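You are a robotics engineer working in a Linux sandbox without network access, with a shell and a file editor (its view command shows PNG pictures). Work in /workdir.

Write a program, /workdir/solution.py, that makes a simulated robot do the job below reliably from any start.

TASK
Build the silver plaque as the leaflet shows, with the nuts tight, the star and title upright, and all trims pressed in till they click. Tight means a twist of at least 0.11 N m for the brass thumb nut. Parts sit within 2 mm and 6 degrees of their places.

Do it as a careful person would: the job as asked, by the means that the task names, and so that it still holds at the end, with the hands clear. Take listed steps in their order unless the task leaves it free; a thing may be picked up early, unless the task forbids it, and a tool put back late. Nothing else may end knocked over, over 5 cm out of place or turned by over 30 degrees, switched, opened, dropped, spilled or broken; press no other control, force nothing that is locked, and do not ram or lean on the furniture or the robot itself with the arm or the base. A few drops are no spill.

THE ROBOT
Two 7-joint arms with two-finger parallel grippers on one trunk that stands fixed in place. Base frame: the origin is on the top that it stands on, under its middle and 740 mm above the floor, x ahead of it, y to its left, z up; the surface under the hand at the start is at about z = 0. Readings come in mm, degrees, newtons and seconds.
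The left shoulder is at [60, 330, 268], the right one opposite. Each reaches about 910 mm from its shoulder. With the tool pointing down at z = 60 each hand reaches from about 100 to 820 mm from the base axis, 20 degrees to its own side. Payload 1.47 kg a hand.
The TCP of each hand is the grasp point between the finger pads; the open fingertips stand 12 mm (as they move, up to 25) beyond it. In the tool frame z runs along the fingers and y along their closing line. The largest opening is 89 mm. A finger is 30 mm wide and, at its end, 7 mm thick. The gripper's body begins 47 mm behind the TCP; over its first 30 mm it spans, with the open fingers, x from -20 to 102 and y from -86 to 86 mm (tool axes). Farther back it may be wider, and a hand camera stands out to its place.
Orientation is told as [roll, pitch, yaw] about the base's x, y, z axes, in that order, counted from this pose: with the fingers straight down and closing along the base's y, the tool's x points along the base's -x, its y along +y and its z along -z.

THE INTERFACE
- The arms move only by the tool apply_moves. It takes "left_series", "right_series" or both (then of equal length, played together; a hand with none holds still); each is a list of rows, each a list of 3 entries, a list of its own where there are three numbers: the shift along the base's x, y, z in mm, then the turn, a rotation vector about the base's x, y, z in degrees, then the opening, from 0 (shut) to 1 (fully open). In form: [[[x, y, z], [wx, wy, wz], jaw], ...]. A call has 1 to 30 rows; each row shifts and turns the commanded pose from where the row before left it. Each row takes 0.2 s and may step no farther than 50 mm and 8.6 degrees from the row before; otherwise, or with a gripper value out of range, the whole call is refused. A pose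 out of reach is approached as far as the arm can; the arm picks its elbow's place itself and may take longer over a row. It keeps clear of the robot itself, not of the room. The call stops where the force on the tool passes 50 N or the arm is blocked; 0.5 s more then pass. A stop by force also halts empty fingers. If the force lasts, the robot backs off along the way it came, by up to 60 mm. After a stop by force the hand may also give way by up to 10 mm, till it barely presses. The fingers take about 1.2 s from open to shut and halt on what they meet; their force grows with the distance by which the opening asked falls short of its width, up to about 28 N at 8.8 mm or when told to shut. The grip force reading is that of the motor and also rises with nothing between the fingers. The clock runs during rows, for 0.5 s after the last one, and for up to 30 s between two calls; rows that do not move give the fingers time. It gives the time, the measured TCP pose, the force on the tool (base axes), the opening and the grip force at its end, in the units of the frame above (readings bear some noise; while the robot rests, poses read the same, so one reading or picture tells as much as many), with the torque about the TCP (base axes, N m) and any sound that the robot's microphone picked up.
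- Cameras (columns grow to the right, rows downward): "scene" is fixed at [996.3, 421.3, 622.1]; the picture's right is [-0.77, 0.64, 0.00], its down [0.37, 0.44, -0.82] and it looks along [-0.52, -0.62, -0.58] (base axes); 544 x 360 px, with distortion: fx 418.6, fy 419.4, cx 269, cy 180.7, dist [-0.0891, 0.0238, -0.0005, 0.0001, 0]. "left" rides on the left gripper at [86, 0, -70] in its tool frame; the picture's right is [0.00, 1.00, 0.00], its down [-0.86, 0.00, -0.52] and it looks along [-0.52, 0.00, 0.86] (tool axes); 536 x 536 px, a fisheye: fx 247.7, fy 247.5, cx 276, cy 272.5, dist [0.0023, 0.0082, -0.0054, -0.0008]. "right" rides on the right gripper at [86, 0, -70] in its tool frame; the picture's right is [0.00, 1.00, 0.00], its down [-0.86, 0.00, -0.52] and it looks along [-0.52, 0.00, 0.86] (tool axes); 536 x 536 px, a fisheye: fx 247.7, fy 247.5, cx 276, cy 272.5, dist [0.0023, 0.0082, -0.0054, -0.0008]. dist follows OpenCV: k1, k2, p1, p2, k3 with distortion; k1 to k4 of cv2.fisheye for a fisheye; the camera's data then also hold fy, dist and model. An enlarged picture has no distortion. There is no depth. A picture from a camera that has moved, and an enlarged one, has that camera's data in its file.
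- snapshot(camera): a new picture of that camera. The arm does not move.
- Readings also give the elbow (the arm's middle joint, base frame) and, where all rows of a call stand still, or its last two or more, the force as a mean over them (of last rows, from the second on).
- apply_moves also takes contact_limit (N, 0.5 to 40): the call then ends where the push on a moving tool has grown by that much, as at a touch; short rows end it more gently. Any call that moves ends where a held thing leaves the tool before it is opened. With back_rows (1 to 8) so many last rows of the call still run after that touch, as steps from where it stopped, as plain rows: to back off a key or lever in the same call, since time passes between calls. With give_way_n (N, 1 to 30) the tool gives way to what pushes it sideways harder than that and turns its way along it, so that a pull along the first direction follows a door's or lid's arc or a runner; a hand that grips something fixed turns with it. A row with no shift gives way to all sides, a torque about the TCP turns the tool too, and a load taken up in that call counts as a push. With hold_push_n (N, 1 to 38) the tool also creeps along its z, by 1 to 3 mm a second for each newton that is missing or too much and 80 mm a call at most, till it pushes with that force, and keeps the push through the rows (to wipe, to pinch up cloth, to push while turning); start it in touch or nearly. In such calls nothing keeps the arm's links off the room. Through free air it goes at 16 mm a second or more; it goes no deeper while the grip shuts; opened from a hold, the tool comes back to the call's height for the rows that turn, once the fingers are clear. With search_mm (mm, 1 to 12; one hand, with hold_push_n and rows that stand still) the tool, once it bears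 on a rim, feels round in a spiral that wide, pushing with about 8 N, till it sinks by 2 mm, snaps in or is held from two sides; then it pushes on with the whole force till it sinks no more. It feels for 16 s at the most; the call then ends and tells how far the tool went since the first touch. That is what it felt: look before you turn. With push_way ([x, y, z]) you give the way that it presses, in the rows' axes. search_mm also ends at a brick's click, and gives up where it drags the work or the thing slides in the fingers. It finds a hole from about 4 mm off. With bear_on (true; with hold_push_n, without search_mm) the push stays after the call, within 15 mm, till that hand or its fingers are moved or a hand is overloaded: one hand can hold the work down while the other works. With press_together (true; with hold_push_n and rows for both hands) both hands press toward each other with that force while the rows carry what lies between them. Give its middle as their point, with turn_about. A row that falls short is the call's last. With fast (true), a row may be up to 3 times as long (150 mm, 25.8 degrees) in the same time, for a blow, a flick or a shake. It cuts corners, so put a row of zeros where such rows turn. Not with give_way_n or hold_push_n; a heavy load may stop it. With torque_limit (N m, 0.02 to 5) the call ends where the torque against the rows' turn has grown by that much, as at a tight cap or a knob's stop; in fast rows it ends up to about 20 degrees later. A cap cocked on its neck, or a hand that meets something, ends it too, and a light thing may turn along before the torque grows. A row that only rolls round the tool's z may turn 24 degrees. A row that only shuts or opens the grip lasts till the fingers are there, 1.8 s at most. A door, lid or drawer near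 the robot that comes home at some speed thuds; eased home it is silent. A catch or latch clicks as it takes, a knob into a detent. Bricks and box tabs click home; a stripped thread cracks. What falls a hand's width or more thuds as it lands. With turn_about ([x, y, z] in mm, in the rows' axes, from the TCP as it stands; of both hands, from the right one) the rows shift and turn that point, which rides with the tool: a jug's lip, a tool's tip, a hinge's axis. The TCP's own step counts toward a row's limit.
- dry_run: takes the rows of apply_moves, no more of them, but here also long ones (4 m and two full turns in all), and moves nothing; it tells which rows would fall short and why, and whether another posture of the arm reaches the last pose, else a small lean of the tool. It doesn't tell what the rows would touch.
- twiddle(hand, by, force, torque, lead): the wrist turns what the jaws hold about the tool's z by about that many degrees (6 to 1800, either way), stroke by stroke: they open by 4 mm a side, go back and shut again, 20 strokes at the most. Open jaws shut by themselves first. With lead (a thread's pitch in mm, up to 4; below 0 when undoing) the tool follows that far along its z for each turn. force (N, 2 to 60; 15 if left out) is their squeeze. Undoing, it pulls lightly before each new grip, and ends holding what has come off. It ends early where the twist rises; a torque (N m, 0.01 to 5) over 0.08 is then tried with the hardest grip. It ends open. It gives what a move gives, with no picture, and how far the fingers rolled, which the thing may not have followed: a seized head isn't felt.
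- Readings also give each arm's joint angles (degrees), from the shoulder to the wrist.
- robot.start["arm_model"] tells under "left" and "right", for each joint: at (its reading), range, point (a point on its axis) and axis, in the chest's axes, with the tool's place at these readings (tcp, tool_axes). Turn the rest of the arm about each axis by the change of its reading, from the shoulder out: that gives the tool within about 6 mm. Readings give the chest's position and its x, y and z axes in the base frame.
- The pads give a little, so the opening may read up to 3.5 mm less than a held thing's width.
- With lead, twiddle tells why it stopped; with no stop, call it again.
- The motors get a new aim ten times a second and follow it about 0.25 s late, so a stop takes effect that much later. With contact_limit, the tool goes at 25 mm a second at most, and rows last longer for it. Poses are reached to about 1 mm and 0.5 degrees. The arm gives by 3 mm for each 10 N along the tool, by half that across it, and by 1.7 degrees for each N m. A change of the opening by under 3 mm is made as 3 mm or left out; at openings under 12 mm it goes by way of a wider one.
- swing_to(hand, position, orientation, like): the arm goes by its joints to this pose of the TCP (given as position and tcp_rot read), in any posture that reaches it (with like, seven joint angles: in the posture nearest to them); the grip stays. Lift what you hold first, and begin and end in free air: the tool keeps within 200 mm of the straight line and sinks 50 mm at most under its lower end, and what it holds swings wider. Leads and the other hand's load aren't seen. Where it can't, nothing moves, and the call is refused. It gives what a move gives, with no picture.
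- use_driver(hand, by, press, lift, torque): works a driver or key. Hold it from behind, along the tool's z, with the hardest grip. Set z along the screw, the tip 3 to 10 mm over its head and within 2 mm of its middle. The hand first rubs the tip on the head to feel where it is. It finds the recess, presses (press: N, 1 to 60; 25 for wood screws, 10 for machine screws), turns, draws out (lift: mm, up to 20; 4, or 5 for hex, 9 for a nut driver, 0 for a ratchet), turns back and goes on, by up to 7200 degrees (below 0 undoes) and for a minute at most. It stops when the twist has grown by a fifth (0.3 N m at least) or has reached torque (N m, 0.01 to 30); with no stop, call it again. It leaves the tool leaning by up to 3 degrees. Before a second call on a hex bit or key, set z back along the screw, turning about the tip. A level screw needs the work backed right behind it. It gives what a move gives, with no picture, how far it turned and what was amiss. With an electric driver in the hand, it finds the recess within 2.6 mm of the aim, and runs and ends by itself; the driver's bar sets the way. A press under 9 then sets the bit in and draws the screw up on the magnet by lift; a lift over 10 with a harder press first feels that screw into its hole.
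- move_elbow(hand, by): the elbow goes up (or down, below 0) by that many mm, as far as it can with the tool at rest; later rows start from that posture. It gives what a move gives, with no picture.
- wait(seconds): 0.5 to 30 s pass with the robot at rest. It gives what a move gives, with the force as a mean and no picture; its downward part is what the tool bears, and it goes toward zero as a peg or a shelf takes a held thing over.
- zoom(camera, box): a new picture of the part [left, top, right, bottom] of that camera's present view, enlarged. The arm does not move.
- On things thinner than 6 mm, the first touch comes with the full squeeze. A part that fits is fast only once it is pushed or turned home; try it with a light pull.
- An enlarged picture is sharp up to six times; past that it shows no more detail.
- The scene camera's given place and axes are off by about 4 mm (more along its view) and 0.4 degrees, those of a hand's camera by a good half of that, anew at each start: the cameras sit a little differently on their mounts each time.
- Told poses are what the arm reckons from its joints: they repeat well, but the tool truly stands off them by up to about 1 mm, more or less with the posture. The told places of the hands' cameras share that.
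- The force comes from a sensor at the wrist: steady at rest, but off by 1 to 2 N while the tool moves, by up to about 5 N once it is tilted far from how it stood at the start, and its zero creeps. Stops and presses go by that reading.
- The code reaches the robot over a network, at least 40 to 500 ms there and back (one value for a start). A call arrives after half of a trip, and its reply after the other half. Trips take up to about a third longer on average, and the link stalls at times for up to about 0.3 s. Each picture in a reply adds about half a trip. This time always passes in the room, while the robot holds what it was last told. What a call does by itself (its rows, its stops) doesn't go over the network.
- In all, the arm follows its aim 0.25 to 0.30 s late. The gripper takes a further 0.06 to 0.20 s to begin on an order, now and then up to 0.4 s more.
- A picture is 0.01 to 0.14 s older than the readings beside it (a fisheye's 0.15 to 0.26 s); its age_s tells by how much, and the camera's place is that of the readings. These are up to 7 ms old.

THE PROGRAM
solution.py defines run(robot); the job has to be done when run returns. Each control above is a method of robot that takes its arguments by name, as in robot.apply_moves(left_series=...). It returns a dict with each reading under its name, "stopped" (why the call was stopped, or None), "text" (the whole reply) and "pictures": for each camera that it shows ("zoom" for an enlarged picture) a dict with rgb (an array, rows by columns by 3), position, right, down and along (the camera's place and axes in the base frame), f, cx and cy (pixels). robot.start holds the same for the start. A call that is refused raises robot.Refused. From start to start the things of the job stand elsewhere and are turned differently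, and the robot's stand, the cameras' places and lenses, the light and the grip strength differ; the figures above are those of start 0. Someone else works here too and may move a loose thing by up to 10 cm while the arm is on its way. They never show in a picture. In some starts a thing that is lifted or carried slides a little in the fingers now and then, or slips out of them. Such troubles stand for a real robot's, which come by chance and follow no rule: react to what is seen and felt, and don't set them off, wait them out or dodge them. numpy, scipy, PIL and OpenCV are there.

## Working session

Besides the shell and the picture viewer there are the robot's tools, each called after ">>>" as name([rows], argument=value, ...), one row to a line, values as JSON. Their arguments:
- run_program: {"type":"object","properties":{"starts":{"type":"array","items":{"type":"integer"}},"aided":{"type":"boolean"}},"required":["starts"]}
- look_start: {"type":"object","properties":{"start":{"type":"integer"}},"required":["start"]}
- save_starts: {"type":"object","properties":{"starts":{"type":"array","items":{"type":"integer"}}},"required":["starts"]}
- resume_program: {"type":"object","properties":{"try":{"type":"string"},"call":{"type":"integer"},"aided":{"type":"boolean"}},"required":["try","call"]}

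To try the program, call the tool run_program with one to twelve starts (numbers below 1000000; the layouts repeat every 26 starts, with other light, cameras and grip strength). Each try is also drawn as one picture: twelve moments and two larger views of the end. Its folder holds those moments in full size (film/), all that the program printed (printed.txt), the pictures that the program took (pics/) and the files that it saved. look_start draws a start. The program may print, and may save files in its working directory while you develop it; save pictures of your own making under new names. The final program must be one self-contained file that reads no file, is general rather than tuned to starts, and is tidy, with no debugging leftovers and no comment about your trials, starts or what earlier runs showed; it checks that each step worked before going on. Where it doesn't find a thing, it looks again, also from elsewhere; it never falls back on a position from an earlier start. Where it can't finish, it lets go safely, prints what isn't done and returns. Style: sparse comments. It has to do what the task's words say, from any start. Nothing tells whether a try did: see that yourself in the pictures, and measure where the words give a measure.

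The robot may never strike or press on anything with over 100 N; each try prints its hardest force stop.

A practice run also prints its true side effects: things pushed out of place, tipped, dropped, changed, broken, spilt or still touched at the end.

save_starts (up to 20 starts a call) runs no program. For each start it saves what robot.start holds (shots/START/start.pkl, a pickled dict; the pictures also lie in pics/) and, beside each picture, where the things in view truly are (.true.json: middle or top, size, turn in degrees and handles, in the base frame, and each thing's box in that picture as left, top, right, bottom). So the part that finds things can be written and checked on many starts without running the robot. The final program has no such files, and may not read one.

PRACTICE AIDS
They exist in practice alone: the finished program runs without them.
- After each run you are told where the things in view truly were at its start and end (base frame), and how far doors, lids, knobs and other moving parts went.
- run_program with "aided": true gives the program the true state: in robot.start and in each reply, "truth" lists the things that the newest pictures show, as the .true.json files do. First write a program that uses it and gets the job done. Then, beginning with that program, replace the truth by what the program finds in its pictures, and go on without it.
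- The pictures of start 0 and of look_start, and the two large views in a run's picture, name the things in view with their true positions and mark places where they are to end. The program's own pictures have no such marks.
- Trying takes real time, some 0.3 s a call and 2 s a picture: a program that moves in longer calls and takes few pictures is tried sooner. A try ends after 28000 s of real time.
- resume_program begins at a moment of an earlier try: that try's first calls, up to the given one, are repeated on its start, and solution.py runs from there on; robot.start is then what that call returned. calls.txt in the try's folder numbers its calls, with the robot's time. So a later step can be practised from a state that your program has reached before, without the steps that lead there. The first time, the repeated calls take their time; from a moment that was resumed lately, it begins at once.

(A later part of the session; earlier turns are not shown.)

```bash
cd /workdir && wc -l src/*.py && cat src/c_parts.py && cat src/e_arm.py
```

```text
   89 src/a_geometry.py
  262 src/b_vision.py
  133 src/c_parts.py
  279 src/d_finding.py
  229 src/e_arm.py
  135 src/f_planning.py
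  246 src/g_bench.py
  492 src/h_job.py
 1865 total


# Each part has its origin in the middle of the face that it sits on, and x toward the plaque's top end.
BOARD, SHEET, LAYER, LEDGE, POST_TOP, PIN_TOP, SHOULDER = 20.0, 5.0, 5.2, 50.5, 62.5, 51.0, 45.0
TRAY, STRIP, CARD_REST = 6.0, 11.0, 14.0
CORNERS = [(57, 35), (57, -35), (-57, -35), (-57, 35)]
WINDOW_X, GEM_X, TITLE_X = 19.0, -24.0, -45.0


def oblong(length, width, z, bevel=0.0, x=0.0):
    a, b = length / 2, width / 2
    corners = [(a, b - bevel), (a - bevel, b), (bevel - a, b), (-a, b - bevel)] if bevel else [(a, b), (-a, b)]
    corners += [(-p, -q) for p, q in corners]
    return np.array([(x + p, q, z) for p, q in corners], float)


def ring(radius, z, sides=24, x=0.0, y=0.0):
    return np.array([radius * heading((k + 0.5) * 360 / sides) + (x, y, z) for k in range(sides)])


def rings(*sizes):
    return [ring(radius, z) for radius, z in sizes]


def star_outline(z):
    return np.array([(21.8, 10.6)[k % 2] * heading(36 * k) + UP * z for k in range(10)])


def star_solid(thickness):
    corners = star_outline(0)
    points = [np.vstack([corners[[k - 1, k, k + 1]], -0.3 * corners[k]]) for k in range(0, 10, 2)]
    return Solid([np.vstack([point, point + UP * thickness]) for point in points],
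                 [corners + UP * thickness], [corners, ring(2.7, 0)[::-1]])


class Sheet:
    """A flat part; ways lists the bearing, width, middle and merit of each grip."""

    def __init__(self, name, colour, loops, period, ways, seat):
        self.name, self.colour, self.loops, self.period, self.ways, self.seat = name, colour, loops, period, ways, seat
        self.face = Face(loops, 2.0 if period == 360 else 1.0)
        self.height = loops[0][0, 2]
        self.points = np.vstack([loops[0], loops[0] * (1, 1, 0)])


def card(colour, window, level):
    hole, half = oblong(window, window, SHEET, 0.0 if colour == "brown" else window / 10, WINDOW_X), window / 2
    low, high = WINDOW_X - half, WINDOW_X + half
    ways = [(0, low + 67, ((low - 67) / 2, 0), 3.0), (0, 67 - high, ((67 + high) / 2, 0), 0.0)]
    ways += [(90, 45 - half, (WINDOW_X, side * (45 + half) / 2), 0.0) for side in (-1, 1)]
    return Sheet(f"{colour} card", colour, [oblong(134, 90, SHEET, 2.0), hole[::-1]], 360, ways,
                 flat(0, 0, BOARD + LAYER * level))


def post(x, y, radius, low, top, rim):
    bevel = radius - rim
    return np.vstack([ring(r, z, 24, x, y) for r, z in ((radius, low), (radius, top - 1.3 * bevel),
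                                                        (rim + 0.65 * bevel, top - 0.5 * bevel), (rim, top))])


def posts(*sizes):
    return Solid([post(*size) for size in sizes], [post(*size)[-24:] for size in sizes], spacing=0.5)


def corner_posts(corners, low):
    return posts(*[(x, y, 3.0, low, POST_TOP, 1.95) for x, y in corners])


MIRROR = Sheet("mirror tile", "grey", [oblong(51.7, 51.7, 4.0, 1.5), ring(6.8, 4.0, 8)[::-1]], 90,
               [(angle, 51.7, offset * heading(angle + 90)[:2], 3 - abs(offset) / 6)
                for angle in (0, 90) for offset in (0, -10, 10, -20, 20)], flat(WINDOW_X, 0, BOARD))
BROWN, BLACK, BLUE, RED, SILVER = (card(*sizes, level) for level, sizes in enumerate(
    (("brown", 54.5), ("black", 43.3), ("blue", 50.0), ("red", 56.0), ("silver", 63.0))))
SHEETS = [BROWN, MIRROR, BLACK, BLUE, RED, SILVER]
FRONT = SILVER.seat[2, 3] + SHEET

BOARD_SOLID = Solid([np.concatenate([oblong(170 - inset, 126 - inset, z, 1.0) for inset, z in
                                     ((4, 0), (0, 2), (0, 17), (1.6, 19), (6, 20))])], spacing=2.5)
TRAY_LOOPS = [oblong(250, 220, TRAY, x=30), oblong(26, 210, STRIP)]
TRAY_FACE = Face(TRAY_LOOPS, 3.0)
POST_FACE = Face([ring(4.9, SHOULDER, x=WINDOW_X), ring(2.0, PIN_TOP, x=WINDOW_X)], 0.6)
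MIDDLE_POST = posts((WINDOW_X, 0, 2.4, SHOULDER, PIN_TOP, 1.6), (WINDOW_X, 0, 4.9, 30.0, SHOULDER, 4.3))
FRONT_FACE = Face([carry(SILVER.seat, loop) for loop in SILVER.loops] + [oblong(8, 32, FRONT, x=TITLE_X)[::-1]]
                  + [ring(3.6, FRONT, 8, GEM_X, y)[::-1] for y in (-22, 0, 22)], 0.8)
BOARD_LOOPS = [oblong(170, 126, BOARD - 4)]
TITLE_BORDER = Face([oblong(14.5, 45.6, 8)], 1.0)


class Kind:
    """A kind of small part.

    period is the turn after which it looks the same, 0 if it is round; hold is the height at which it is gripped;
    ways lists the bearing, width and middle of each grip; foot is the pin or tab under it.
    """

    def __init__(self, name, colour, count, solid, outline, period, hold, ways, foot=None):
        self.name, self.colour, self.count, self.solid, self.outline = name, colour, count, solid, outline
        self.period, self.hold, self.ways, self.foot = period, hold, ways, foot
        self.points = solid.points if foot is None else np.vstack([solid.points, foot])
        self.height, self.depth = self.points[:, 2].max(), -self.points[:, 2].min()
        self.middle = UP * self.height / 2

    def covers(self, at, point):
        outline = carry(at, self.outline)[:, :2].astype(np.float32)
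        return cv2.pointPolygonTest(outline, (float(point[0]), float(point[1])), True) > -3.5


def round_ways(width):
    return [(angle, width, 0.0) for angle in range(0, 360, 15)]


COLLAR_SOLID = Solid([np.vstack(rings((7.9, 0), (7.9, 8)))], [ring(7.9, 8), ring(3.4, 8)[::-1]],
                     [ring(7.9, 0), ring(3.4, 0)[::-1]])
NUT_SOLID = Solid([np.vstack(rings((8.9, 0), (8.9, 11.8), (7, 14.1), (3.5, 15.6), (0.5, 16)))], [ring(8.8, 11.9)],
                  [ring(8.9, 0), ring(3.1, 0)[::-1]])
GEM_SOLID = Solid([np.vstack(rings((6.9, 0), (6.9, 8.2), (4.1, 11)))], rings((6.9, 8.2), (4.1, 11)), [ring(6.9, 0)])
TITLE_SOLID = Solid([np.vstack([oblong(17 - inset, 47.6 - inset, z, 0.5) for inset, z in
                                ((1, 0), (0, 0.5), (0, 7.5), (1, 8))])])
COLLAR = Kind("collar", "black", 4, COLLAR_SOLID, ring(7.5, 0), 0, 5.8, round_ways(15.6))
NUT = Kind("nut", "gold", 4, NUT_SOLID, ring(9, 0), 0, 7.0, round_ways(17.8))
RED_GEM, BLUE_GEM = (Kind(f"{colour} gem", colour, count, GEM_SOLID, ring(7, 0), 0, 5.6, round_ways(13.6),
                          np.vstack(rings((2.6, 0), (2.6, -4.5)))) for colour, count in (("red", 1), ("blue", 2)))
TITLE = Kind("title", "gold", 1, TITLE_SOLID, oblong(18, 47, 0), 180, 5.6,
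             [(angle, 47.6 if angle % 180 else 17.0, 0.0) for angle in range(0, 360, 90)],
             np.vstack([oblong(6.5, 30, z) for z in (0, -4.8)]))
STAR = Kind("star", "gold", 1, star_solid(10.7), star_outline(0), 72, 7.0,
            [(angle, 39.4, -2.1 if angle % 72 else 2.1) for angle in range(0, 360, 36)])
KINDS = [TITLE, STAR, NUT, RED_GEM, BLUE_GEM, COLLAR]
GEMS = (RED_GEM, BLUE_GEM)

NUT_LEAD, NUT_BASE = POST_TOP - 2.3, FRONT + COLLAR.height
TRIMS = [(TITLE, flat(TITLE_X, 0, FRONT)), (RED_GEM, flat(GEM_X, 0, FRONT)), (BLUE_GEM, flat(GEM_X, 22, FRONT)),
         (BLUE_GEM, flat(GEM_X, -22, FRONT)), (STAR, flat(WINDOW_X, 0, SHOULDER))]


class Trouble(Exception):
    """A step did not work."""


SAFE_HEIGHT = 112.0
GIVE = np.array([0.12, 0.12, 0.3])  # mm by which the arm gives for each newton


def finger_boxes(gap):
    """The spans of the pads, their backing and the knuckles, in the tool's frame."""
    tip, half = tip_reach(gap), gap / 2
    return [spans for side in (-1, 1) for spans in (
        ((-15, 15), (side * half, side * (half + 6.5)), (tip - 40, tip)),
        ((-9, 9), (side * half, side * (half + 12.5)), (tip - 45, tip - 8)),
        ((-15, 15), (side * min(half, 12), side * (1.45 * half + 30)), (-60, tip - 42)))]


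BODY = ((-25, 28), (-62, 62), (-130, -45))


def yaw_of_tool(at):
    return yaw_of(at[:3, :3] @ FINGERS_DOWN)


def upright(at, height):
    return pose((*at[:2, 3], height), tool_axes(yaw_of_tool(at)))


class Arm:
    """One arm; aim is the pose that it has been told to hold."""

    def __init__(self, rig, side):
        self.rig, self.side = rig, side
        self.mount = Mount()
        first = View(rig.reading["pictures"][side], self.mount)
        self.lens, self.mount.white = first.lens, white_of(first.rgb)
        self.sign = 1 if side == "left" else -1
        self.shoulder = np.array([60.0, 330.0 * self.sign, 268.0])
        self.opening, self.aim, self.load = self.gap, self.at, None

    def read(self, name):
        return self.rig.reading[f"{self.side}_{name}"]

    @property
    def at(self):
        axes = Rotation.from_euler("xyz", self.read("tcp_rot"), degrees=True).as_matrix()
        return pose(self.read("position"), axes @ FINGERS_DOWN)

    @property
    def gap(self):
        return self.read("finger_gap")

    @property
    def force(self):
        return np.array(self.read("ft_force"), float)

    def middle(self, place):
        """The yaw at which the wrist is near the middle of its range, over that place."""
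        return 155 * self.sign + bearing(place[:2] - self.shoulder[:2])

    def beyond(self, goal):
        """How far goal lies outside the reach of a nearly straight arm."""
        wrist = carry(goal, (0, 0, -247)) - self.shoulder
        return norm(wrist[:2]) - 76 - np.sqrt(max(640 ** 2 - wrist[2] ** 2, 0))

    def strain(self, goal):
        return abs(wrap(yaw_of_tool(goal) - self.middle(goal[:3, 3]))) + 360 * (self.beyond(goal) > 0)

    def rows(self, goals, step=48.0, pause=0):
        """Rows from the aim through the goals, which keep the wrist in its range."""
        rows, last = [], self.aim
        near = self.middle(last[:3, 3]) + self.sign * self.read("joint angles")[6]
        for goal in goals:
            yaws = [around + wrap(yaw_of_tool(a) - around)
                    for a, around in ((last, near), (goal, self.middle(goal[:3, 3])))]
            leans = [turn(-UP * yaw) @ a[:3, :3] for yaw, a in zip(yaws, (last, goal))]
            lean, shift = turn_of(leans[1] @ leans[0].T), goal[:3, 3] - last[:3, 3]
            rolls = norm(shift) + norm(lean) + abs(last[2, 2] + 1) < 1e-6
            swing = np.hypot(yaws[1] - yaws[0], norm(lean)) / (23.0 if rolls else 8.2)
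            count = int(np.ceil(max(norm(shift) / step, swing, 1e-6)))
            axes = [turn(UP * np.interp(k, (0, 1), yaws)) @ turn(lean * k) @ leans[0]
                    for k in np.linspace(0, 1, count + 1)]
            rows += [self.row(shift / count, turn_of(b @ a.T)) for a, b in zip(axes, axes[1:])] + [self.row()] * pause
            last, near = goal, yaws[1]
        return rows

    def row(self, shift=(0, 0, 0), by=(0, 0, 0), opening=None):
        return [[round(float(v), 4) for v in shift], [round(float(v), 4) for v in by],
                float(np.clip((self.opening if opening is None else opening) / 89, 0, 1))]

    def play(self, rows, aim=None, **options):
        """Runs the rows, which end at aim if that is known, and tells why they stopped, if they did."""
        for first in range(0, len(rows), 30):
            stopped = self.rig.call("apply_moves", **{f"{self.side}_series": rows[first:first + 30]},
                                    **options)["stopped"]
            if stopped:
                break
        self.aim = self.at if stopped or aim is None else aim
        if self.load and self.gap < self.load.width - 4:
            raise Trouble(f"the {self.load.kind.name} has slipped out")
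        return stopped

    def off(self, goal, point=(0, 0, 0)):
        """The shift of a point of the tool, and the turn, that are still missing to goal."""
        at = self.at
        return carry(goal, point) - carry(at, point), turn_of(goal[:3, :3] @ at[:3, :3].T)

    def go(self, *goals, step=48.0):
        for _ in range(3):
            stopped = self.play(self.rows(goals, step, 1), goals[-1])
            shift, angle = self.off(goals[-1])
            if stopped or (norm(shift) < 2.5 and norm(angle) < 1.5):
                break
            self.aim, goals = self.at, goals[-1:]
        if stopped or norm(shift) > 4 or norm(angle) > 3:
            raise Trouble(f"the {self.side} hand did not get to {goals[-1][:3, 3].round()}")
        self.aim = nudged(goals[-1], -0.3 * np.r_[shift, angle])

    def travel(self, goal, opening=None):
        """Goes up, across with the fingers down, and down to goal."""
        start = self.aim
        heights = [max(a[2, 3], SAFE_HEIGHT) for a in (start, goal)]
        way = []
        if start[2, 3] < SAFE_HEIGHT - 3:
            way.append(shifted(start, UP * (heights[0] - start[2, 3])))
        if start[2, 2] > -0.95:
            way.append(upright(start, heights[0]))
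        if goal[2, 2] > -0.95:
            way.append(upright(goal, heights[1]))
        way.append(shifted(goal, UP * (heights[1] - goal[2, 3])))
        if goal[2, 3] < heights[1]:
            way.append(goal)
        if opening is not None:
            self.opening = opening
        self.go(*way)
        if opening is not None and abs(self.gap - opening) > 2.5:
            self.grip(opening)

    def settle(self, goal, within, point=(0, 0, 25)):
        """Takes out what the arm is still off goal; it ignores steps of a millimetre, so it comes anew."""
        for _ in range(3):
            shift, angle = self.off(goal, point)
            if norm(shift[:2]) < within and abs(shift[2]) < 0.4 + within and norm(angle) < 0.1 + within:
                break
            shift -= np.cross(np.radians(angle), goal[:3, :3] @ point)
            away = np.cross(UP, heading(bearing(goal[:3, 3] - self.shoulder))) + 3 * UP
            self.play([self.row(0.65 * shift + away, 0.65 * angle + UP), self.row(-away, -UP), self.row()])
        self.aim = goal

    def feel(self, down, limit=2.0, step=1.2, way=-UP):
        """Moves slowly down by so much, and tells whether something was met on the way."""
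        goal = shifted(self.aim, way * down)
        return bool(self.play(self.rows([goal], step), goal, contact_limit=limit))

    def rise(self, by=14.0):
        if self.feel(-by, 7.0, 3.5):
            raise Trouble(f"the {self.side} hand is caught")

    def grip(self, opening):
        self.opening = opening
        self.play([self.row()], self.aim)

    def ease(self, rest):
        """Gives way until the force on the tool is back at rest."""
        for _ in range(4):
            if norm(self.force - rest) < 2.5:
                break
            self.play([self.row(GIVE * (self.force - rest)), self.row()])
        self.aim = self.at

    def search(self, width):
        """Feels round under a light push until the held part sinks in."""
        rest = self.force
        self.play([self.row()] * 3, hold_push_n=8, search_mm=width)
        self.ease(rest)

    def press(self, force, done=lambda: False):
        """Pushes down harder and harder, giving way to the sides, until done() or up to that force."""
        rest = self.force
        for _ in range(8):
            load = self.force - rest
            if done() or (load[2] > force - 2 and norm(load[:2]) < force / 5):
                break
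            step = GIVE * (*load[:2], -min(10.0, force - load[2]))
            if self.play([self.row(step / 2)] * 2 + [self.row()]):
                break
        self.ease(rest)

    def look(self, points=None):
        """A picture of the hand's camera, enlarged round the points if any are given."""
        if points is None:
            picture = self.rig.picture("snapshot", camera=self.side)[self.side]
        else:
            frame = zoom_box(self.lens, carry(inverse(self.at @ CAMERA @ self.mount.fix), points))
            picture = self.rig.picture("zoom", camera=self.side, box=frame)["zoom"]
        view = View(picture, self.mount)
        view.tool = view.told @ inverse(CAMERA)
        view.hide([carry(view.tool, box(*spans)) for spans in [BODY] + finger_boxes(self.gap)])
        return view

    def look_from(self, goal, points=None, opening=None):
        """Looks from goal, or from as near to it as the arm reaches."""
        inward = heading(bearing(self.shoulder - goal[:3, 3]))
        self.travel(shifted(goal, inward * max(self.beyond(goal) + 12, 0)), opening)
        return self.look(points)


class Rig:
    def __init__(self, robot):
        self.robot, self.reading, self.clicks = robot, dict(robot.start), 0
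        self.left, self.right = Arm(self, "left"), Arm(self, "right")

    def ask(self, name, **arguments):
        try:
            reply = getattr(self.robot, name)(**arguments)
        except self.robot.Refused as refusal:
            raise Trouble(f"{name} was refused: {refusal}") from refusal
        self.clicks += sum(line.startswith("heard") and ("snap" in line or "click" in line)
                           for line in reply["text"].splitlines())
        return reply

    def call(self, name, **arguments):
        self.reading = self.ask(name, **arguments)
        return self.reading

    def picture(self, name, **arguments):
        return self.ask(name, **arguments)["pictures"]
```

```bash
cd /workdir && cat src/h_job.py
```

```text
class Job:
    def __init__(self, robot):
        self.rig = Rig(robot)
        self.left, self.right = self.rig.left, self.rig.right
        self.bench = Bench(self.rig)
        self.stale, self.clicks, self.foiled = True, 0, []

    def steps(self):
        """(what is to be done, method, arguments), in the leaflet's order."""
        steps = [("finding the parts", self.find_parts), ("setting the small parts upright", self.tidy_all),
                 ("readying the right hand", self.change_hands)]
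        steps += [(sheet.name, self.lay, sheet) for sheet in SHEETS]
        steps += [("parking the right hand", self.park, self.right)]
        steps += [("collar", self.put_collar, flat(*corner, FRONT)) for corner in CORNERS]
        steps += [("nut", self.put_nut, flat(*corner, NUT_BASE)) for corner in CORNERS]
        return steps + [(kind.name, self.put_trim, kind, seat) for kind, seat in TRIMS]

    def persist(self, name, step, *arguments):
        for _ in range(7):
            try:
                step(*arguments)
                return True
            except Trouble as trouble:
                print(f"{name}: {trouble}")
                self.let_go()
        return False

    def let_go(self):
        """Sets down what the hands hold and lifts them off the work."""
        self.stale = True
        for arm in (self.left, self.right):
            try:
                if arm.load and abs(arm.gap - arm.load.width) < 4:
                    arm.rise()
                    self.put_back(arm)
            except Trouble as trouble:
                print(f"setting down: {trouble}")
            try:
                if arm.aim[2, 3] < SAFE_HEIGHT - 3 or arm.load:
                    self.release(arm, 5)
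                    arm.travel(upright(arm.aim, max(SAFE_HEIGHT, arm.aim[2, 3])))
            except Trouble as trouble:
                print(f"backing off: {trouble}")

    def put_back(self, arm):
        arm.travel(shifted(arm.load.goal, UP * 25))
        arm.feel(27, 2.0, 1.5)
        self.release(arm, 6)

    def park(self, arm):
        y = -600 if arm is self.right else 420
        arm.travel(pose((450, y, 270), tool_axes(90 * arm.sign)))

    def find_parts(self):
        bench, left = self.bench, self.left
        if not bench.sheets:
            bench.spot_sheets(bench.overview(self.right, 470, -300))
        self.park(self.right)
        if bench.tray is None:
            bench.find_tray()
        left.opening = 36
        if not left.mount.known:
            bench.calibrate(left)
        bench.see_plaque(left)
        self.refresh()

    def change_hands(self):
        self.park(self.left)
        self.right.opening = 50
        self.bench.calibrate(self.right)

    def refresh(self):
        if self.stale:
            self.bench.survey()
            self.stale = False

    # Picking up and setting down

    def choose(self, options):
        """The best of the grips, with those counted down that are like one that has failed."""
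        def promise(grip):
            return grip.score - 4 * sum(apart(grip.goal, goal) < 5 and abs(grip.goal[:3, 1] @ goal[:3, 1]) > 0.9
                                        for goal in self.foiled)

        return max(options, key=promise, default=None)

    def take(self, arm, grip, above):
        """Feels its way down round the part from that far above, grips it and lifts it."""
        self.foiled.append(grip.goal)
        way = grip.goal[:3, 2]
        hover = shifted(grip.goal, -way * above)
        if grip.kind in SHEETS:
            arm.travel(shifted(hover, -way * 25), grip.opening)
        arm.go(hover, step=15)
        arm.settle(hover, 0.6)
        if arm.feel(above, 3.5, 2.5, way):
            if arm.off(grip.goal)[0] @ way > 1.5:
                raise Trouble(f"the fingers met something over the {grip.kind.name}")
            arm.feel(-1.0)
        arm.grip(grip.width - 7)
        if not -3.5 < arm.gap - grip.width < 2.5:
            raise Trouble(f"the fingers missed the {grip.kind.name}")
        grip.held[:3, 3] += arm.off(grip.goal)[0] @ grip.goal[:3, :3] * (1, 0, 1)
        arm.load = grip
        arm.rise()
        self.foiled.pop()

    @staticmethod
    def release(arm, spare):
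        arm.load = None
        arm.grip(min(arm.gap + spare, 89))
        arm.rise()

    def confirm(self, part, grip):
        """Looks at the part from above the grip, and tells whether it still lies as it was thought to."""
        arm, kind = self.left, part.kind
        arm.travel(shifted(grip.goal, UP * 45), grip.opening)
        view = tinted(arm.look(around(carry(part.at, kind.points), 14)), kind.colour, part.at[:3, 3])
        at, quality = fit([view], kind.solid, part.at, (1.5, 1.5, 0, 0, 0, 2 * bool(kind.period)), (3, 2, 1, 1),
                          tinted_edge)
        return apart(at, part.at) < 2 and (quality + coverage([view], kind, at)) / 2 > min(0.5, part.quality - 0.15)

    def pick(self, part, plan):
        """Picks the part up by the best grip that plan gives for it, if there is one."""
        grip = self.choose(plan(part))
        if grip and not self.confirm(part, grip):
            self.bench.look_again(part)
            grip = self.choose(plan(part))
            if grip:
                self.left.travel(shifted(grip.goal, UP * 45), grip.opening)
        if grip:
            part.misses += 1
            top = carry(part.at, part.kind.points)[:, 2].max()
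            self.take(self.left, grip, top + 5 + tip_reach(grip.width) - grip.goal[2, 3])
            self.bench.loose.remove(part)
        return grip

    def check_held(self, arm, grip):
        """Takes in by a look how the part sits in the fingers."""
        kind = grip.kind
        if kind in SHEETS:
            view = arm.look(carry(arm.at @ grip.held, around(kind.face.points))).riding()
            tries = [fit([view], kind.face, grip.held, (2, 1, 0.7, 1, 1, 1), (3, 2, 1, 1)),
                     fit([view], kind.face, grip.held, (8, 2, 4, 3, 10, 3), (9, 6, 3, 2, 1, 1))]
        else:
            middle = carry(grip.held, kind.middle)
            view = tinted(arm.look(carry(arm.at, around(middle[None], 34))).riding(), kind.colour, middle)
            tries = [fit([view], kind.solid, grip.held, loose, reaches, tinted_edge) for loose, reaches in (
                ((1.5, 0.3, 0, 0, 0, 2 * (kind is STAR)), (3, 2, 1, 1)),
                ((6, 0.3, 3, 0, 12, 3 * (kind is STAR)), (7, 4, 2, 1, 1)))]
        held, quality = max(tries[0], (tries[1][0], tries[1][1] - 0.12), key=lambda t: t[1])
        if quality > (0.6 if kind in SHEETS else 0.4):
            grip.held = held

    def next_yaw(self, kind, at):
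        """The yaw that the hand needs for the next pick of a part that lies so, or None if it has a choice."""
        if kind is TITLE:
            return yaw_of(at) - yaw_of(self.bench.plaque) + 90
        return bearing(at[:3, 2]) + 180 if tilt_of(at) > 35 else None

    def set_down(self, grip):
        """Sets the held part on a free spot of the tray, as near to upright as the hand can lean."""
        arm, kind, bench = self.left, grip.kind, self.bench
        lean, obstacles, options = righting(grip)[0], bench.obstacles(), []
        spots = carry(bench.tray, box(np.arange(-65, 130, 15), np.arange(-85, 86, 17), [TRAY]))
        margin = min(norm(kind.points[:, :2]).max(), 20)
        spots = [(obstacles.room(spot + ring(margin, 4, 12)), spot) for spot in spots]
        for yaw in range(70, 126, 18) if lean > 35 else range(45, 270, 20):
            axes = tool_axes(yaw, lean)
            lies = pose(axes=axes) @ grip.held
            under = (*carry(lies, kind.middle)[:2], carry(lies, kind.points)[:, 2].min())
            for space, spot in spots:
                goal, then = pose(spot - under, axes), self.next_yaw(kind, lies)
                if space > 10 and (then is None or abs(wrap(then - arm.middle(spot))) < 100):
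                    room = obstacles.hand_room(goal, grip.width + 8)
                    if room > 2 and arm.strain(goal) < WRIST_RANGE:
                        options.append((min(room, 5) + space / 4 - apart(goal, arm.aim) / 100
                                        - abs(wrap(yaw - yaw_of_tool(arm.aim))) / 200, goal))
        if not options:
            raise Trouble(f"there is no free spot for the {kind.name}")
        goal = max(options, key=lambda option: option[0])[1]
        arm.travel(shifted(goal, UP * 22))
        arm.feel(16, 3.5, 3.0)
        if arm.at[2, 3] > goal[2, 3] + 2:
            arm.feel(10, 2.0, 0.8)
        part = Part(kind, arm.at @ grip.held, 0.0)
        self.release(arm, 8)
        bench.loose.append(part)
        return part

    def tidy_grips(self, part):
        for grip in grips(self.left, part.kind, part.at, self.bench.obstacles(part),
                          (-CORNER, -6, 0, 6, CORNER), (4.0, 2.5, 1.0, -0.3)):
            # A part with a flat underside falls upright by itself from a slant.
            slant = max(0, righting(grip)[1] - 24 * (part.kind.foot is None))
            grip.score -= slant / 8 + abs((part.at[:3, :3].T @ grip.goal[:3, 1])[2]) * 10
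            yield grip

    def tidy(self, part):
        """Lifts a part that lies badly and sets it down better; tells whether it could be gripped."""
        grip = self.pick(part, self.tidy_grips)
        if grip:
            self.bench.look_again(self.set_down(grip))
        return bool(grip)

    def tidy_all(self):
        self.refresh()
        for _ in range(16):
            tilted = [part for part in self.bench.loose if tilt_of(part.at) > 5 and part.misses < 2]
            if not any(self.tidy(part) for part in sorted(tilted, key=lambda p: apart(p.at, self.left.aim))):
                break

    def fetch(self, kind, seat):
        """Picks up a part of that kind so that it can be set on the seat."""
        bench, arm = self.bench, self.left

        def plan(part):
            if tilt_of(part.at) > 5:
                return []
            obstacles = bench.obstacles(part)
            return placeable(arm, grips(arm, kind, part.at, obstacles, OFFSETS[kind], (4.0, 2.5, 1.0)),
                             bench.plaque @ seat, obstacles)

        self.refresh()
        for _ in range(5):
            parts = [part for part in bench.loose if part.kind is kind]
            parts.sort(key=lambda p: 3 * p.misses - 10 * min(p.quality, 0.6) - max((g.score for g in plan(p)), default=-9))
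            if not parts:
                raise Trouble(f"no {kind.name} is to be seen")
            grip = self.pick(parts[0], plan)
            if grip:
                return grip
            if not any(self.tidy(part) for part in parts) and not self.make_room(parts[0]):
                break
        raise Trouble(f"the {kind.name} lies where it cannot be gripped")

    def make_room(self, part):
        near = [other for other in self.bench.loose if other is not part and apart(other.at, part.at) < 45]
        return any(self.tidy(other) for other in sorted(near, key=lambda other: apart(other.at, part.at)))

    # Fitting

    def insert(self, arm, grip, goal, rim, sink):
        """Lowers the held part to goal. It meets a post or a hole at the height rim, and has to sink on from there."""
        bottom = carry(goal, grip.held[:3, 3])[2]
        hover = shifted(goal, UP * (rim - bottom + 2.5))
        arm.go(shifted(hover, UP * 8), hover, step=8)
        arm.settle(hover, 0.35, grip.held[:3, 3])

        def sunk():
            return rim - carry(arm.at, grip.held[:3, 3])[2]

        if arm.feel(8.5) and sunk() < sink:
            arm.press(9, lambda: sunk() > sink)
        if sunk() < sink:
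            arm.search(3.5)
        if sunk() < sink:
            raise Trouble(f"the {grip.kind.name} does not go in")
        if sunk() > 4 and arm.at[2, 3] > goal[2, 3] + 1:
            arm.feel(arm.at[2, 3] - goal[2, 3] + 1, 3.0, 2.0)

    @staticmethod
    def touch(arm, point, yaw, above, opening=0.0):
        """How far over the point the fingertips meet something."""
        goal = pose(point + UP * tip_reach(opening), tool_axes(yaw))
        arm.travel(shifted(goal, UP * above), opening)
        arm.feel(above + 4, 2.0, 1.8)
        return arm.at[2, 3] - goal[2, 3]

    def square_yaw(self, arm, turned):
        """A yaw that is turned by so much against the plaque, or by half a turn more."""
        middle = arm.middle(self.bench.plaque[:3, 3])
        return middle + wrap(yaw_of(self.bench.plaque) + turned - middle, 180)

    def bring(self, arm, grip, seat, target, rim, sink, yaw):
        """Lowers the held part onto its seat, with the hand as near to that yaw as room allows."""
        bench, kind = self.bench, grip.kind

        def best(yaw):
            options = placings(arm, grip, bench.plaque @ seat, bench.obstacles())
            if not options or -grip.held[2, 2] < np.cos(np.radians(4 if kind is NUT else 12)):
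                raise Trouble(f"the {kind.name} has shifted in the fingers")
            return max(options, key=lambda o: o[0] - abs(wrap(yaw_of_tool(o[1]) - yaw)) / 100)[1]

        bench.see_plaque(arm)
        arm.travel(shifted(best(yaw), UP * (POST_TOP + (40 if kind in SHEETS else 20) - seat[2, 3])))
        # Part and seat are measured from one place, so that the camera's errors cancel.
        self.check_held(arm, grip)
        bench.sight(arm, target)
        self.insert(arm, grip, best(yaw_of_tool(arm.aim)), rim, sink)
        if not kind.period:
            grip.held[1, 3] = 0
        dragged = (arm.at @ grip.held - bench.plaque @ seat)[:3, 3]
        bench.plaque = shifted(bench.plaque, dragged * (1, 1, 0))

    def lay(self, sheet):
        """Lays the sheet on the stack and pats it, on its ends too if it lies high."""
        arm, bench = self.right, self.bench
        if sheet in bench.laid:
            bench.see_plaque(arm)
        else:
            self.drop_in(sheet)
        for k, x in enumerate((0, 0) if sheet is MIRROR else (-22, 58, -56, -22)):
            point = carry(bench.plaque @ sheet.seat, (x, 0, sheet.height))
            high = self.touch(arm, point, self.square_yaw(arm, 90), POST_TOP + 8 - point[2], 20 * (sheet is MIRROR))
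            if high > 2:
                arm.press(8)
            arm.rise()
            if k == 0 and high < 2:
                break
        if not -2.5 <= high <= 2:
            bench.laid.remove(sheet)
            bench.sheets[sheet] = shifted(bench.plaque @ sheet.seat, UP * max(high, 0))
            raise Trouble(f"the {sheet.name} is {high:.1f} mm off its height")

    def drop_in(self, sheet):
        """Takes the sheet by its edges and lets it down over its posts, unless it is there already."""
        arm, bench = self.right, self.bench
        at = bench.see_sheet(arm, sheet)
        if at[2, 3] != CARD_REST:
            bench.see_plaque(arm)
        off = inverse(bench.plaque @ sheet.seat) @ at
        if norm(off[:3, 3]) < 2.5 and abs(wrap(yaw_of(off), sheet.period)) < 4 and tilt_of(off) < 2:
            del bench.sheets[sheet]
            return bench.laid.append(sheet)
        obstacles = bench.obstacles(sheet)
        grip = self.choose(placeable(arm, sheet_grips(arm, sheet, at, obstacles), bench.plaque @ sheet.seat, obstacles))
        if not grip:
            raise Trouble(f"the {sheet.name} lies where it cannot be gripped")
        self.take(arm, grip, 10)
        del bench.sheets[sheet]
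        if tilt_of(at) > 3:
            arm.go(pose((*arm.aim[:2, 3], SAFE_HEIGHT + 2.5 * min(tilt_of(at), 35)), arm.aim[:3, :3]))
        self.bring(arm, grip, sheet.seat, corner_posts(CORNERS, LEDGE), PIN_TOP if sheet is MIRROR else POST_TOP, 3.5,
                   yaw_of_tool(arm.aim))
        bench.laid.append(sheet)
        self.release(arm, 6)

    def has(self, kind, seat):
        return any(other is kind and at is seat for other, at in self.bench.fitted)

    def forget(self, seat):
        self.bench.fitted = [(kind, at) for kind, at in self.bench.fitted if at is not seat]

    def put_collar(self, seat):
        arm, bench = self.left, self.bench
        if self.has(COLLAR, seat):
            bench.see_plaque(arm)
        else:
            self.bring(arm, self.fetch(COLLAR, seat), seat, corner_posts([seat[:2, 3]], LEDGE), POST_TOP, 3.5, 90)
            bench.fitted.append((COLLAR, seat))
            self.release(arm, 6)
        high = self.touch(arm, carry(bench.plaque @ seat, UP * COLLAR.height), yaw_of_tool(arm.aim), 12, 9.5)
        if high > 2:
            arm.press(10)
        arm.rise()
        if high < -2.5:
            self.forget(seat)
        if abs(high) > 2.5:
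            raise Trouble(f"the collar is {high:.1f} mm off its height")

    def sweep(self, seat):
        """The first and the last yaw of a stroke over that post."""
        arm, place = self.left, carry(self.bench.plaque @ seat, UP * 28)
        yaws = list(arm.middle(place) + np.arange(140, -141, -10))
        obstacles = self.bench.obstacles()
        free = list(itertools.takewhile(
            lambda yaw: obstacles.hand_room(pose(place + UP * 20, tool_axes(yaw)), 24) > 5, yaws[6:]))
        return yaws[0], free[-1] if free else yaws[6]

    def put_nut(self, seat):
        arm, bench = self.left, self.bench
        if self.has(NUT, seat):
            bench.see_plaque(arm)
        else:
            self.start_nut(seat)
        high = self.touch(arm, carry(bench.plaque @ seat, UP * NUT.height), self.sweep(seat)[0], 16)
        arm.rise(8)
        if high < -2.5:
            self.forget(seat)
            raise Trouble("the nut is not on its post")
        self.screw_down(seat, max(high, 0))
        bench.see_plaque(arm)
        high = self.touch(arm, carry(bench.plaque @ seat, UP * NUT.height), 90, 10)
        arm.rise()
        if abs(high) > 2:
            raise Trouble(f"the nut is {high:.1f} mm off its height")

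    def start_nut(self, seat):
        """Sets a nut on its post and gives it a first turn about its own axis."""
        arm = self.left
        (first, last), lead = self.sweep(seat), shifted(seat, UP * (NUT_LEAD - NUT_BASE))
        grip = self.fetch(NUT, lead)
        self.bring(arm, grip, lead, corner_posts([seat[:2, 3]], NUT_BASE), POST_TOP, 1.2, first - 10)
        self.bench.fitted.append((NUT, seat))
        arm.load = None
        centre = inverse(pose(grip.held[:3, 3]))
        base, now = carry(arm.aim, grip.held[:3, 3]) - UP * 1.2, first + wrap(yaw_of_tool(arm.aim) - first + 150) - 150
        goals = [pose(base, tool_axes(yaw)) @ centre for yaw in np.arange(now, max(last, now - 200), -8)]
        arm.play(arm.rows(goals), goals[-1], torque_limit=0.15)
        self.release(arm, 7)

    def screw_down(self, seat, high):
        """Turns the nut down from that height over its seat, stroke by stroke, until it is tight."""
        arm, width = self.left, NUT.ways[0][1]
        first, last = self.sweep(seat)
        count = int(np.ceil((first - last) / 23))
        angle, lead = (first - last) / count, (first - last) / 360

        def start():
            return pose(carry(self.bench.plaque @ seat, UP * (max(high, 0) + 3.5 + tip_reach(width))), tool_axes(first))

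        arm.travel(shifted(start(), UP * 16), width + 7)
        arm.settle(shifted(start(), UP * 16), 0.35)
        if arm.feel(16, 4, 2.5):
            raise Trouble("the fingers do not get round the nut")
        for _ in range(int(4000 / (first - last))):
            shut, sink = width - 3, np.clip(high, 0, lead)
            rows = [arm.row(opening=shut), arm.row(-1.6 * UP, opening=shut)]
            rows += [arm.row(by=-angle * UP, opening=shut)] * count
            rows += [arm.row(), arm.row((1.6 - sink) * UP)] + [arm.row(by=angle * UP)] * count
            high -= lead
            if arm.play(rows, start(), torque_limit=0.11) or high < -2:
                arm.grip(width + 7)
                arm.go(pose(start()[:3, 3], tool_axes(yaw_of_tool(arm.aim))), start())
                tight = self.clinch(arm)
                arm.grip(width + 7)
                if tight:
                    return arm.rise()
                arm.go(pose(start()[:3, 3], tool_axes(yaw_of_tool(arm.aim))), start())
        raise Trouble("the nut does not get tight")

    @staticmethod
    def clinch(arm):
        """Turns slowly with the hardest grip, pushing so that the plaque stays; tells whether the twist held twice."""
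        arm.grip(0)
        stops = 0
        for _ in range(7):
            rows = [arm.row(-2.5 * UP)] + [arm.row(by=-2 * UP)] * 8 + [arm.row(2.5 * UP)]
            stopped = arm.play(rows, torque_limit=0.17)
            stops = stops + 1 if stopped and "torque" in stopped else 0
            if stops == 2:
                return True
        return False

    def put_trim(self, kind, seat):
        arm, bench = self.left, self.bench
        if not self.has(kind, seat):
            grip, self.clicks = self.fetch(kind, seat), self.rig.clicks
            target, rim = (MIDDLE_POST, PIN_TOP) if kind is STAR else (FRONT_FACE, FRONT + kind.depth)
            self.bring(arm, grip, seat, target, rim, 2.0, 90)
            bench.fitted.append((kind, seat))
            self.release(arm, 4.5)
        place = self.check_trim(kind, seat)
        yaw = self.square_yaw(arm, 90 if kind is TITLE else 0)
        high = self.touch(arm, carry(place, UP * kind.height), yaw, 12)
        if high < 3:
            arm.press(42, lambda: self.rig.clicks > self.clicks)
        arm.rise()
        if self.rig.clicks == self.clicks:
            high = self.touch(arm, carry(place, UP * kind.height), yaw, 8)
            arm.rise()
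            if high > 1:
                raise Trouble(f"the {kind.name} has not gone home")
            print(f"{kind.name}: it is down, but no click was heard")

    def check_trim(self, kind, seat):
        """The trim's pose, after a look that shows it in its place and the right way up."""
        arm, bench = self.left, self.bench
        bench.see_plaque(arm)
        place = bench.plaque @ seat
        view = tinted(arm.look(around(carry(place, kind.points), 14)), kind.colour, place[:3, 3])
        at, quality = fit([view], kind.solid, place, (1.5, 1.5, 0, 0, 0, 5 * bool(kind.period)), (3, 2, 1, 1), tinted_edge)
        if kind is TITLE:
            reading, clearness = read_title([view], at)
            at = at @ flat(0, 0, 0, 180 * (clearness > 0.3 and reading[:3, 0] @ at[:3, 0] < 0))
        if quality < 0.3 or abs(yaw_of(inverse(place) @ at)) > 5:
            self.forget(seat)
            raise Trouble(f"the {kind.name} is not in its place")
        return at


def run(robot):
    job = Job(robot)
    steps = job.steps()
    while steps and job.persist(*steps[0]):
        steps.pop(0)
    for arm in (job.right, job.left):
        job.persist(f"parking the {arm.side} hand", job.park, arm)
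    print("Not done: " + ", ".join(step[0] for step in steps) if steps else "The plaque is built.")
```

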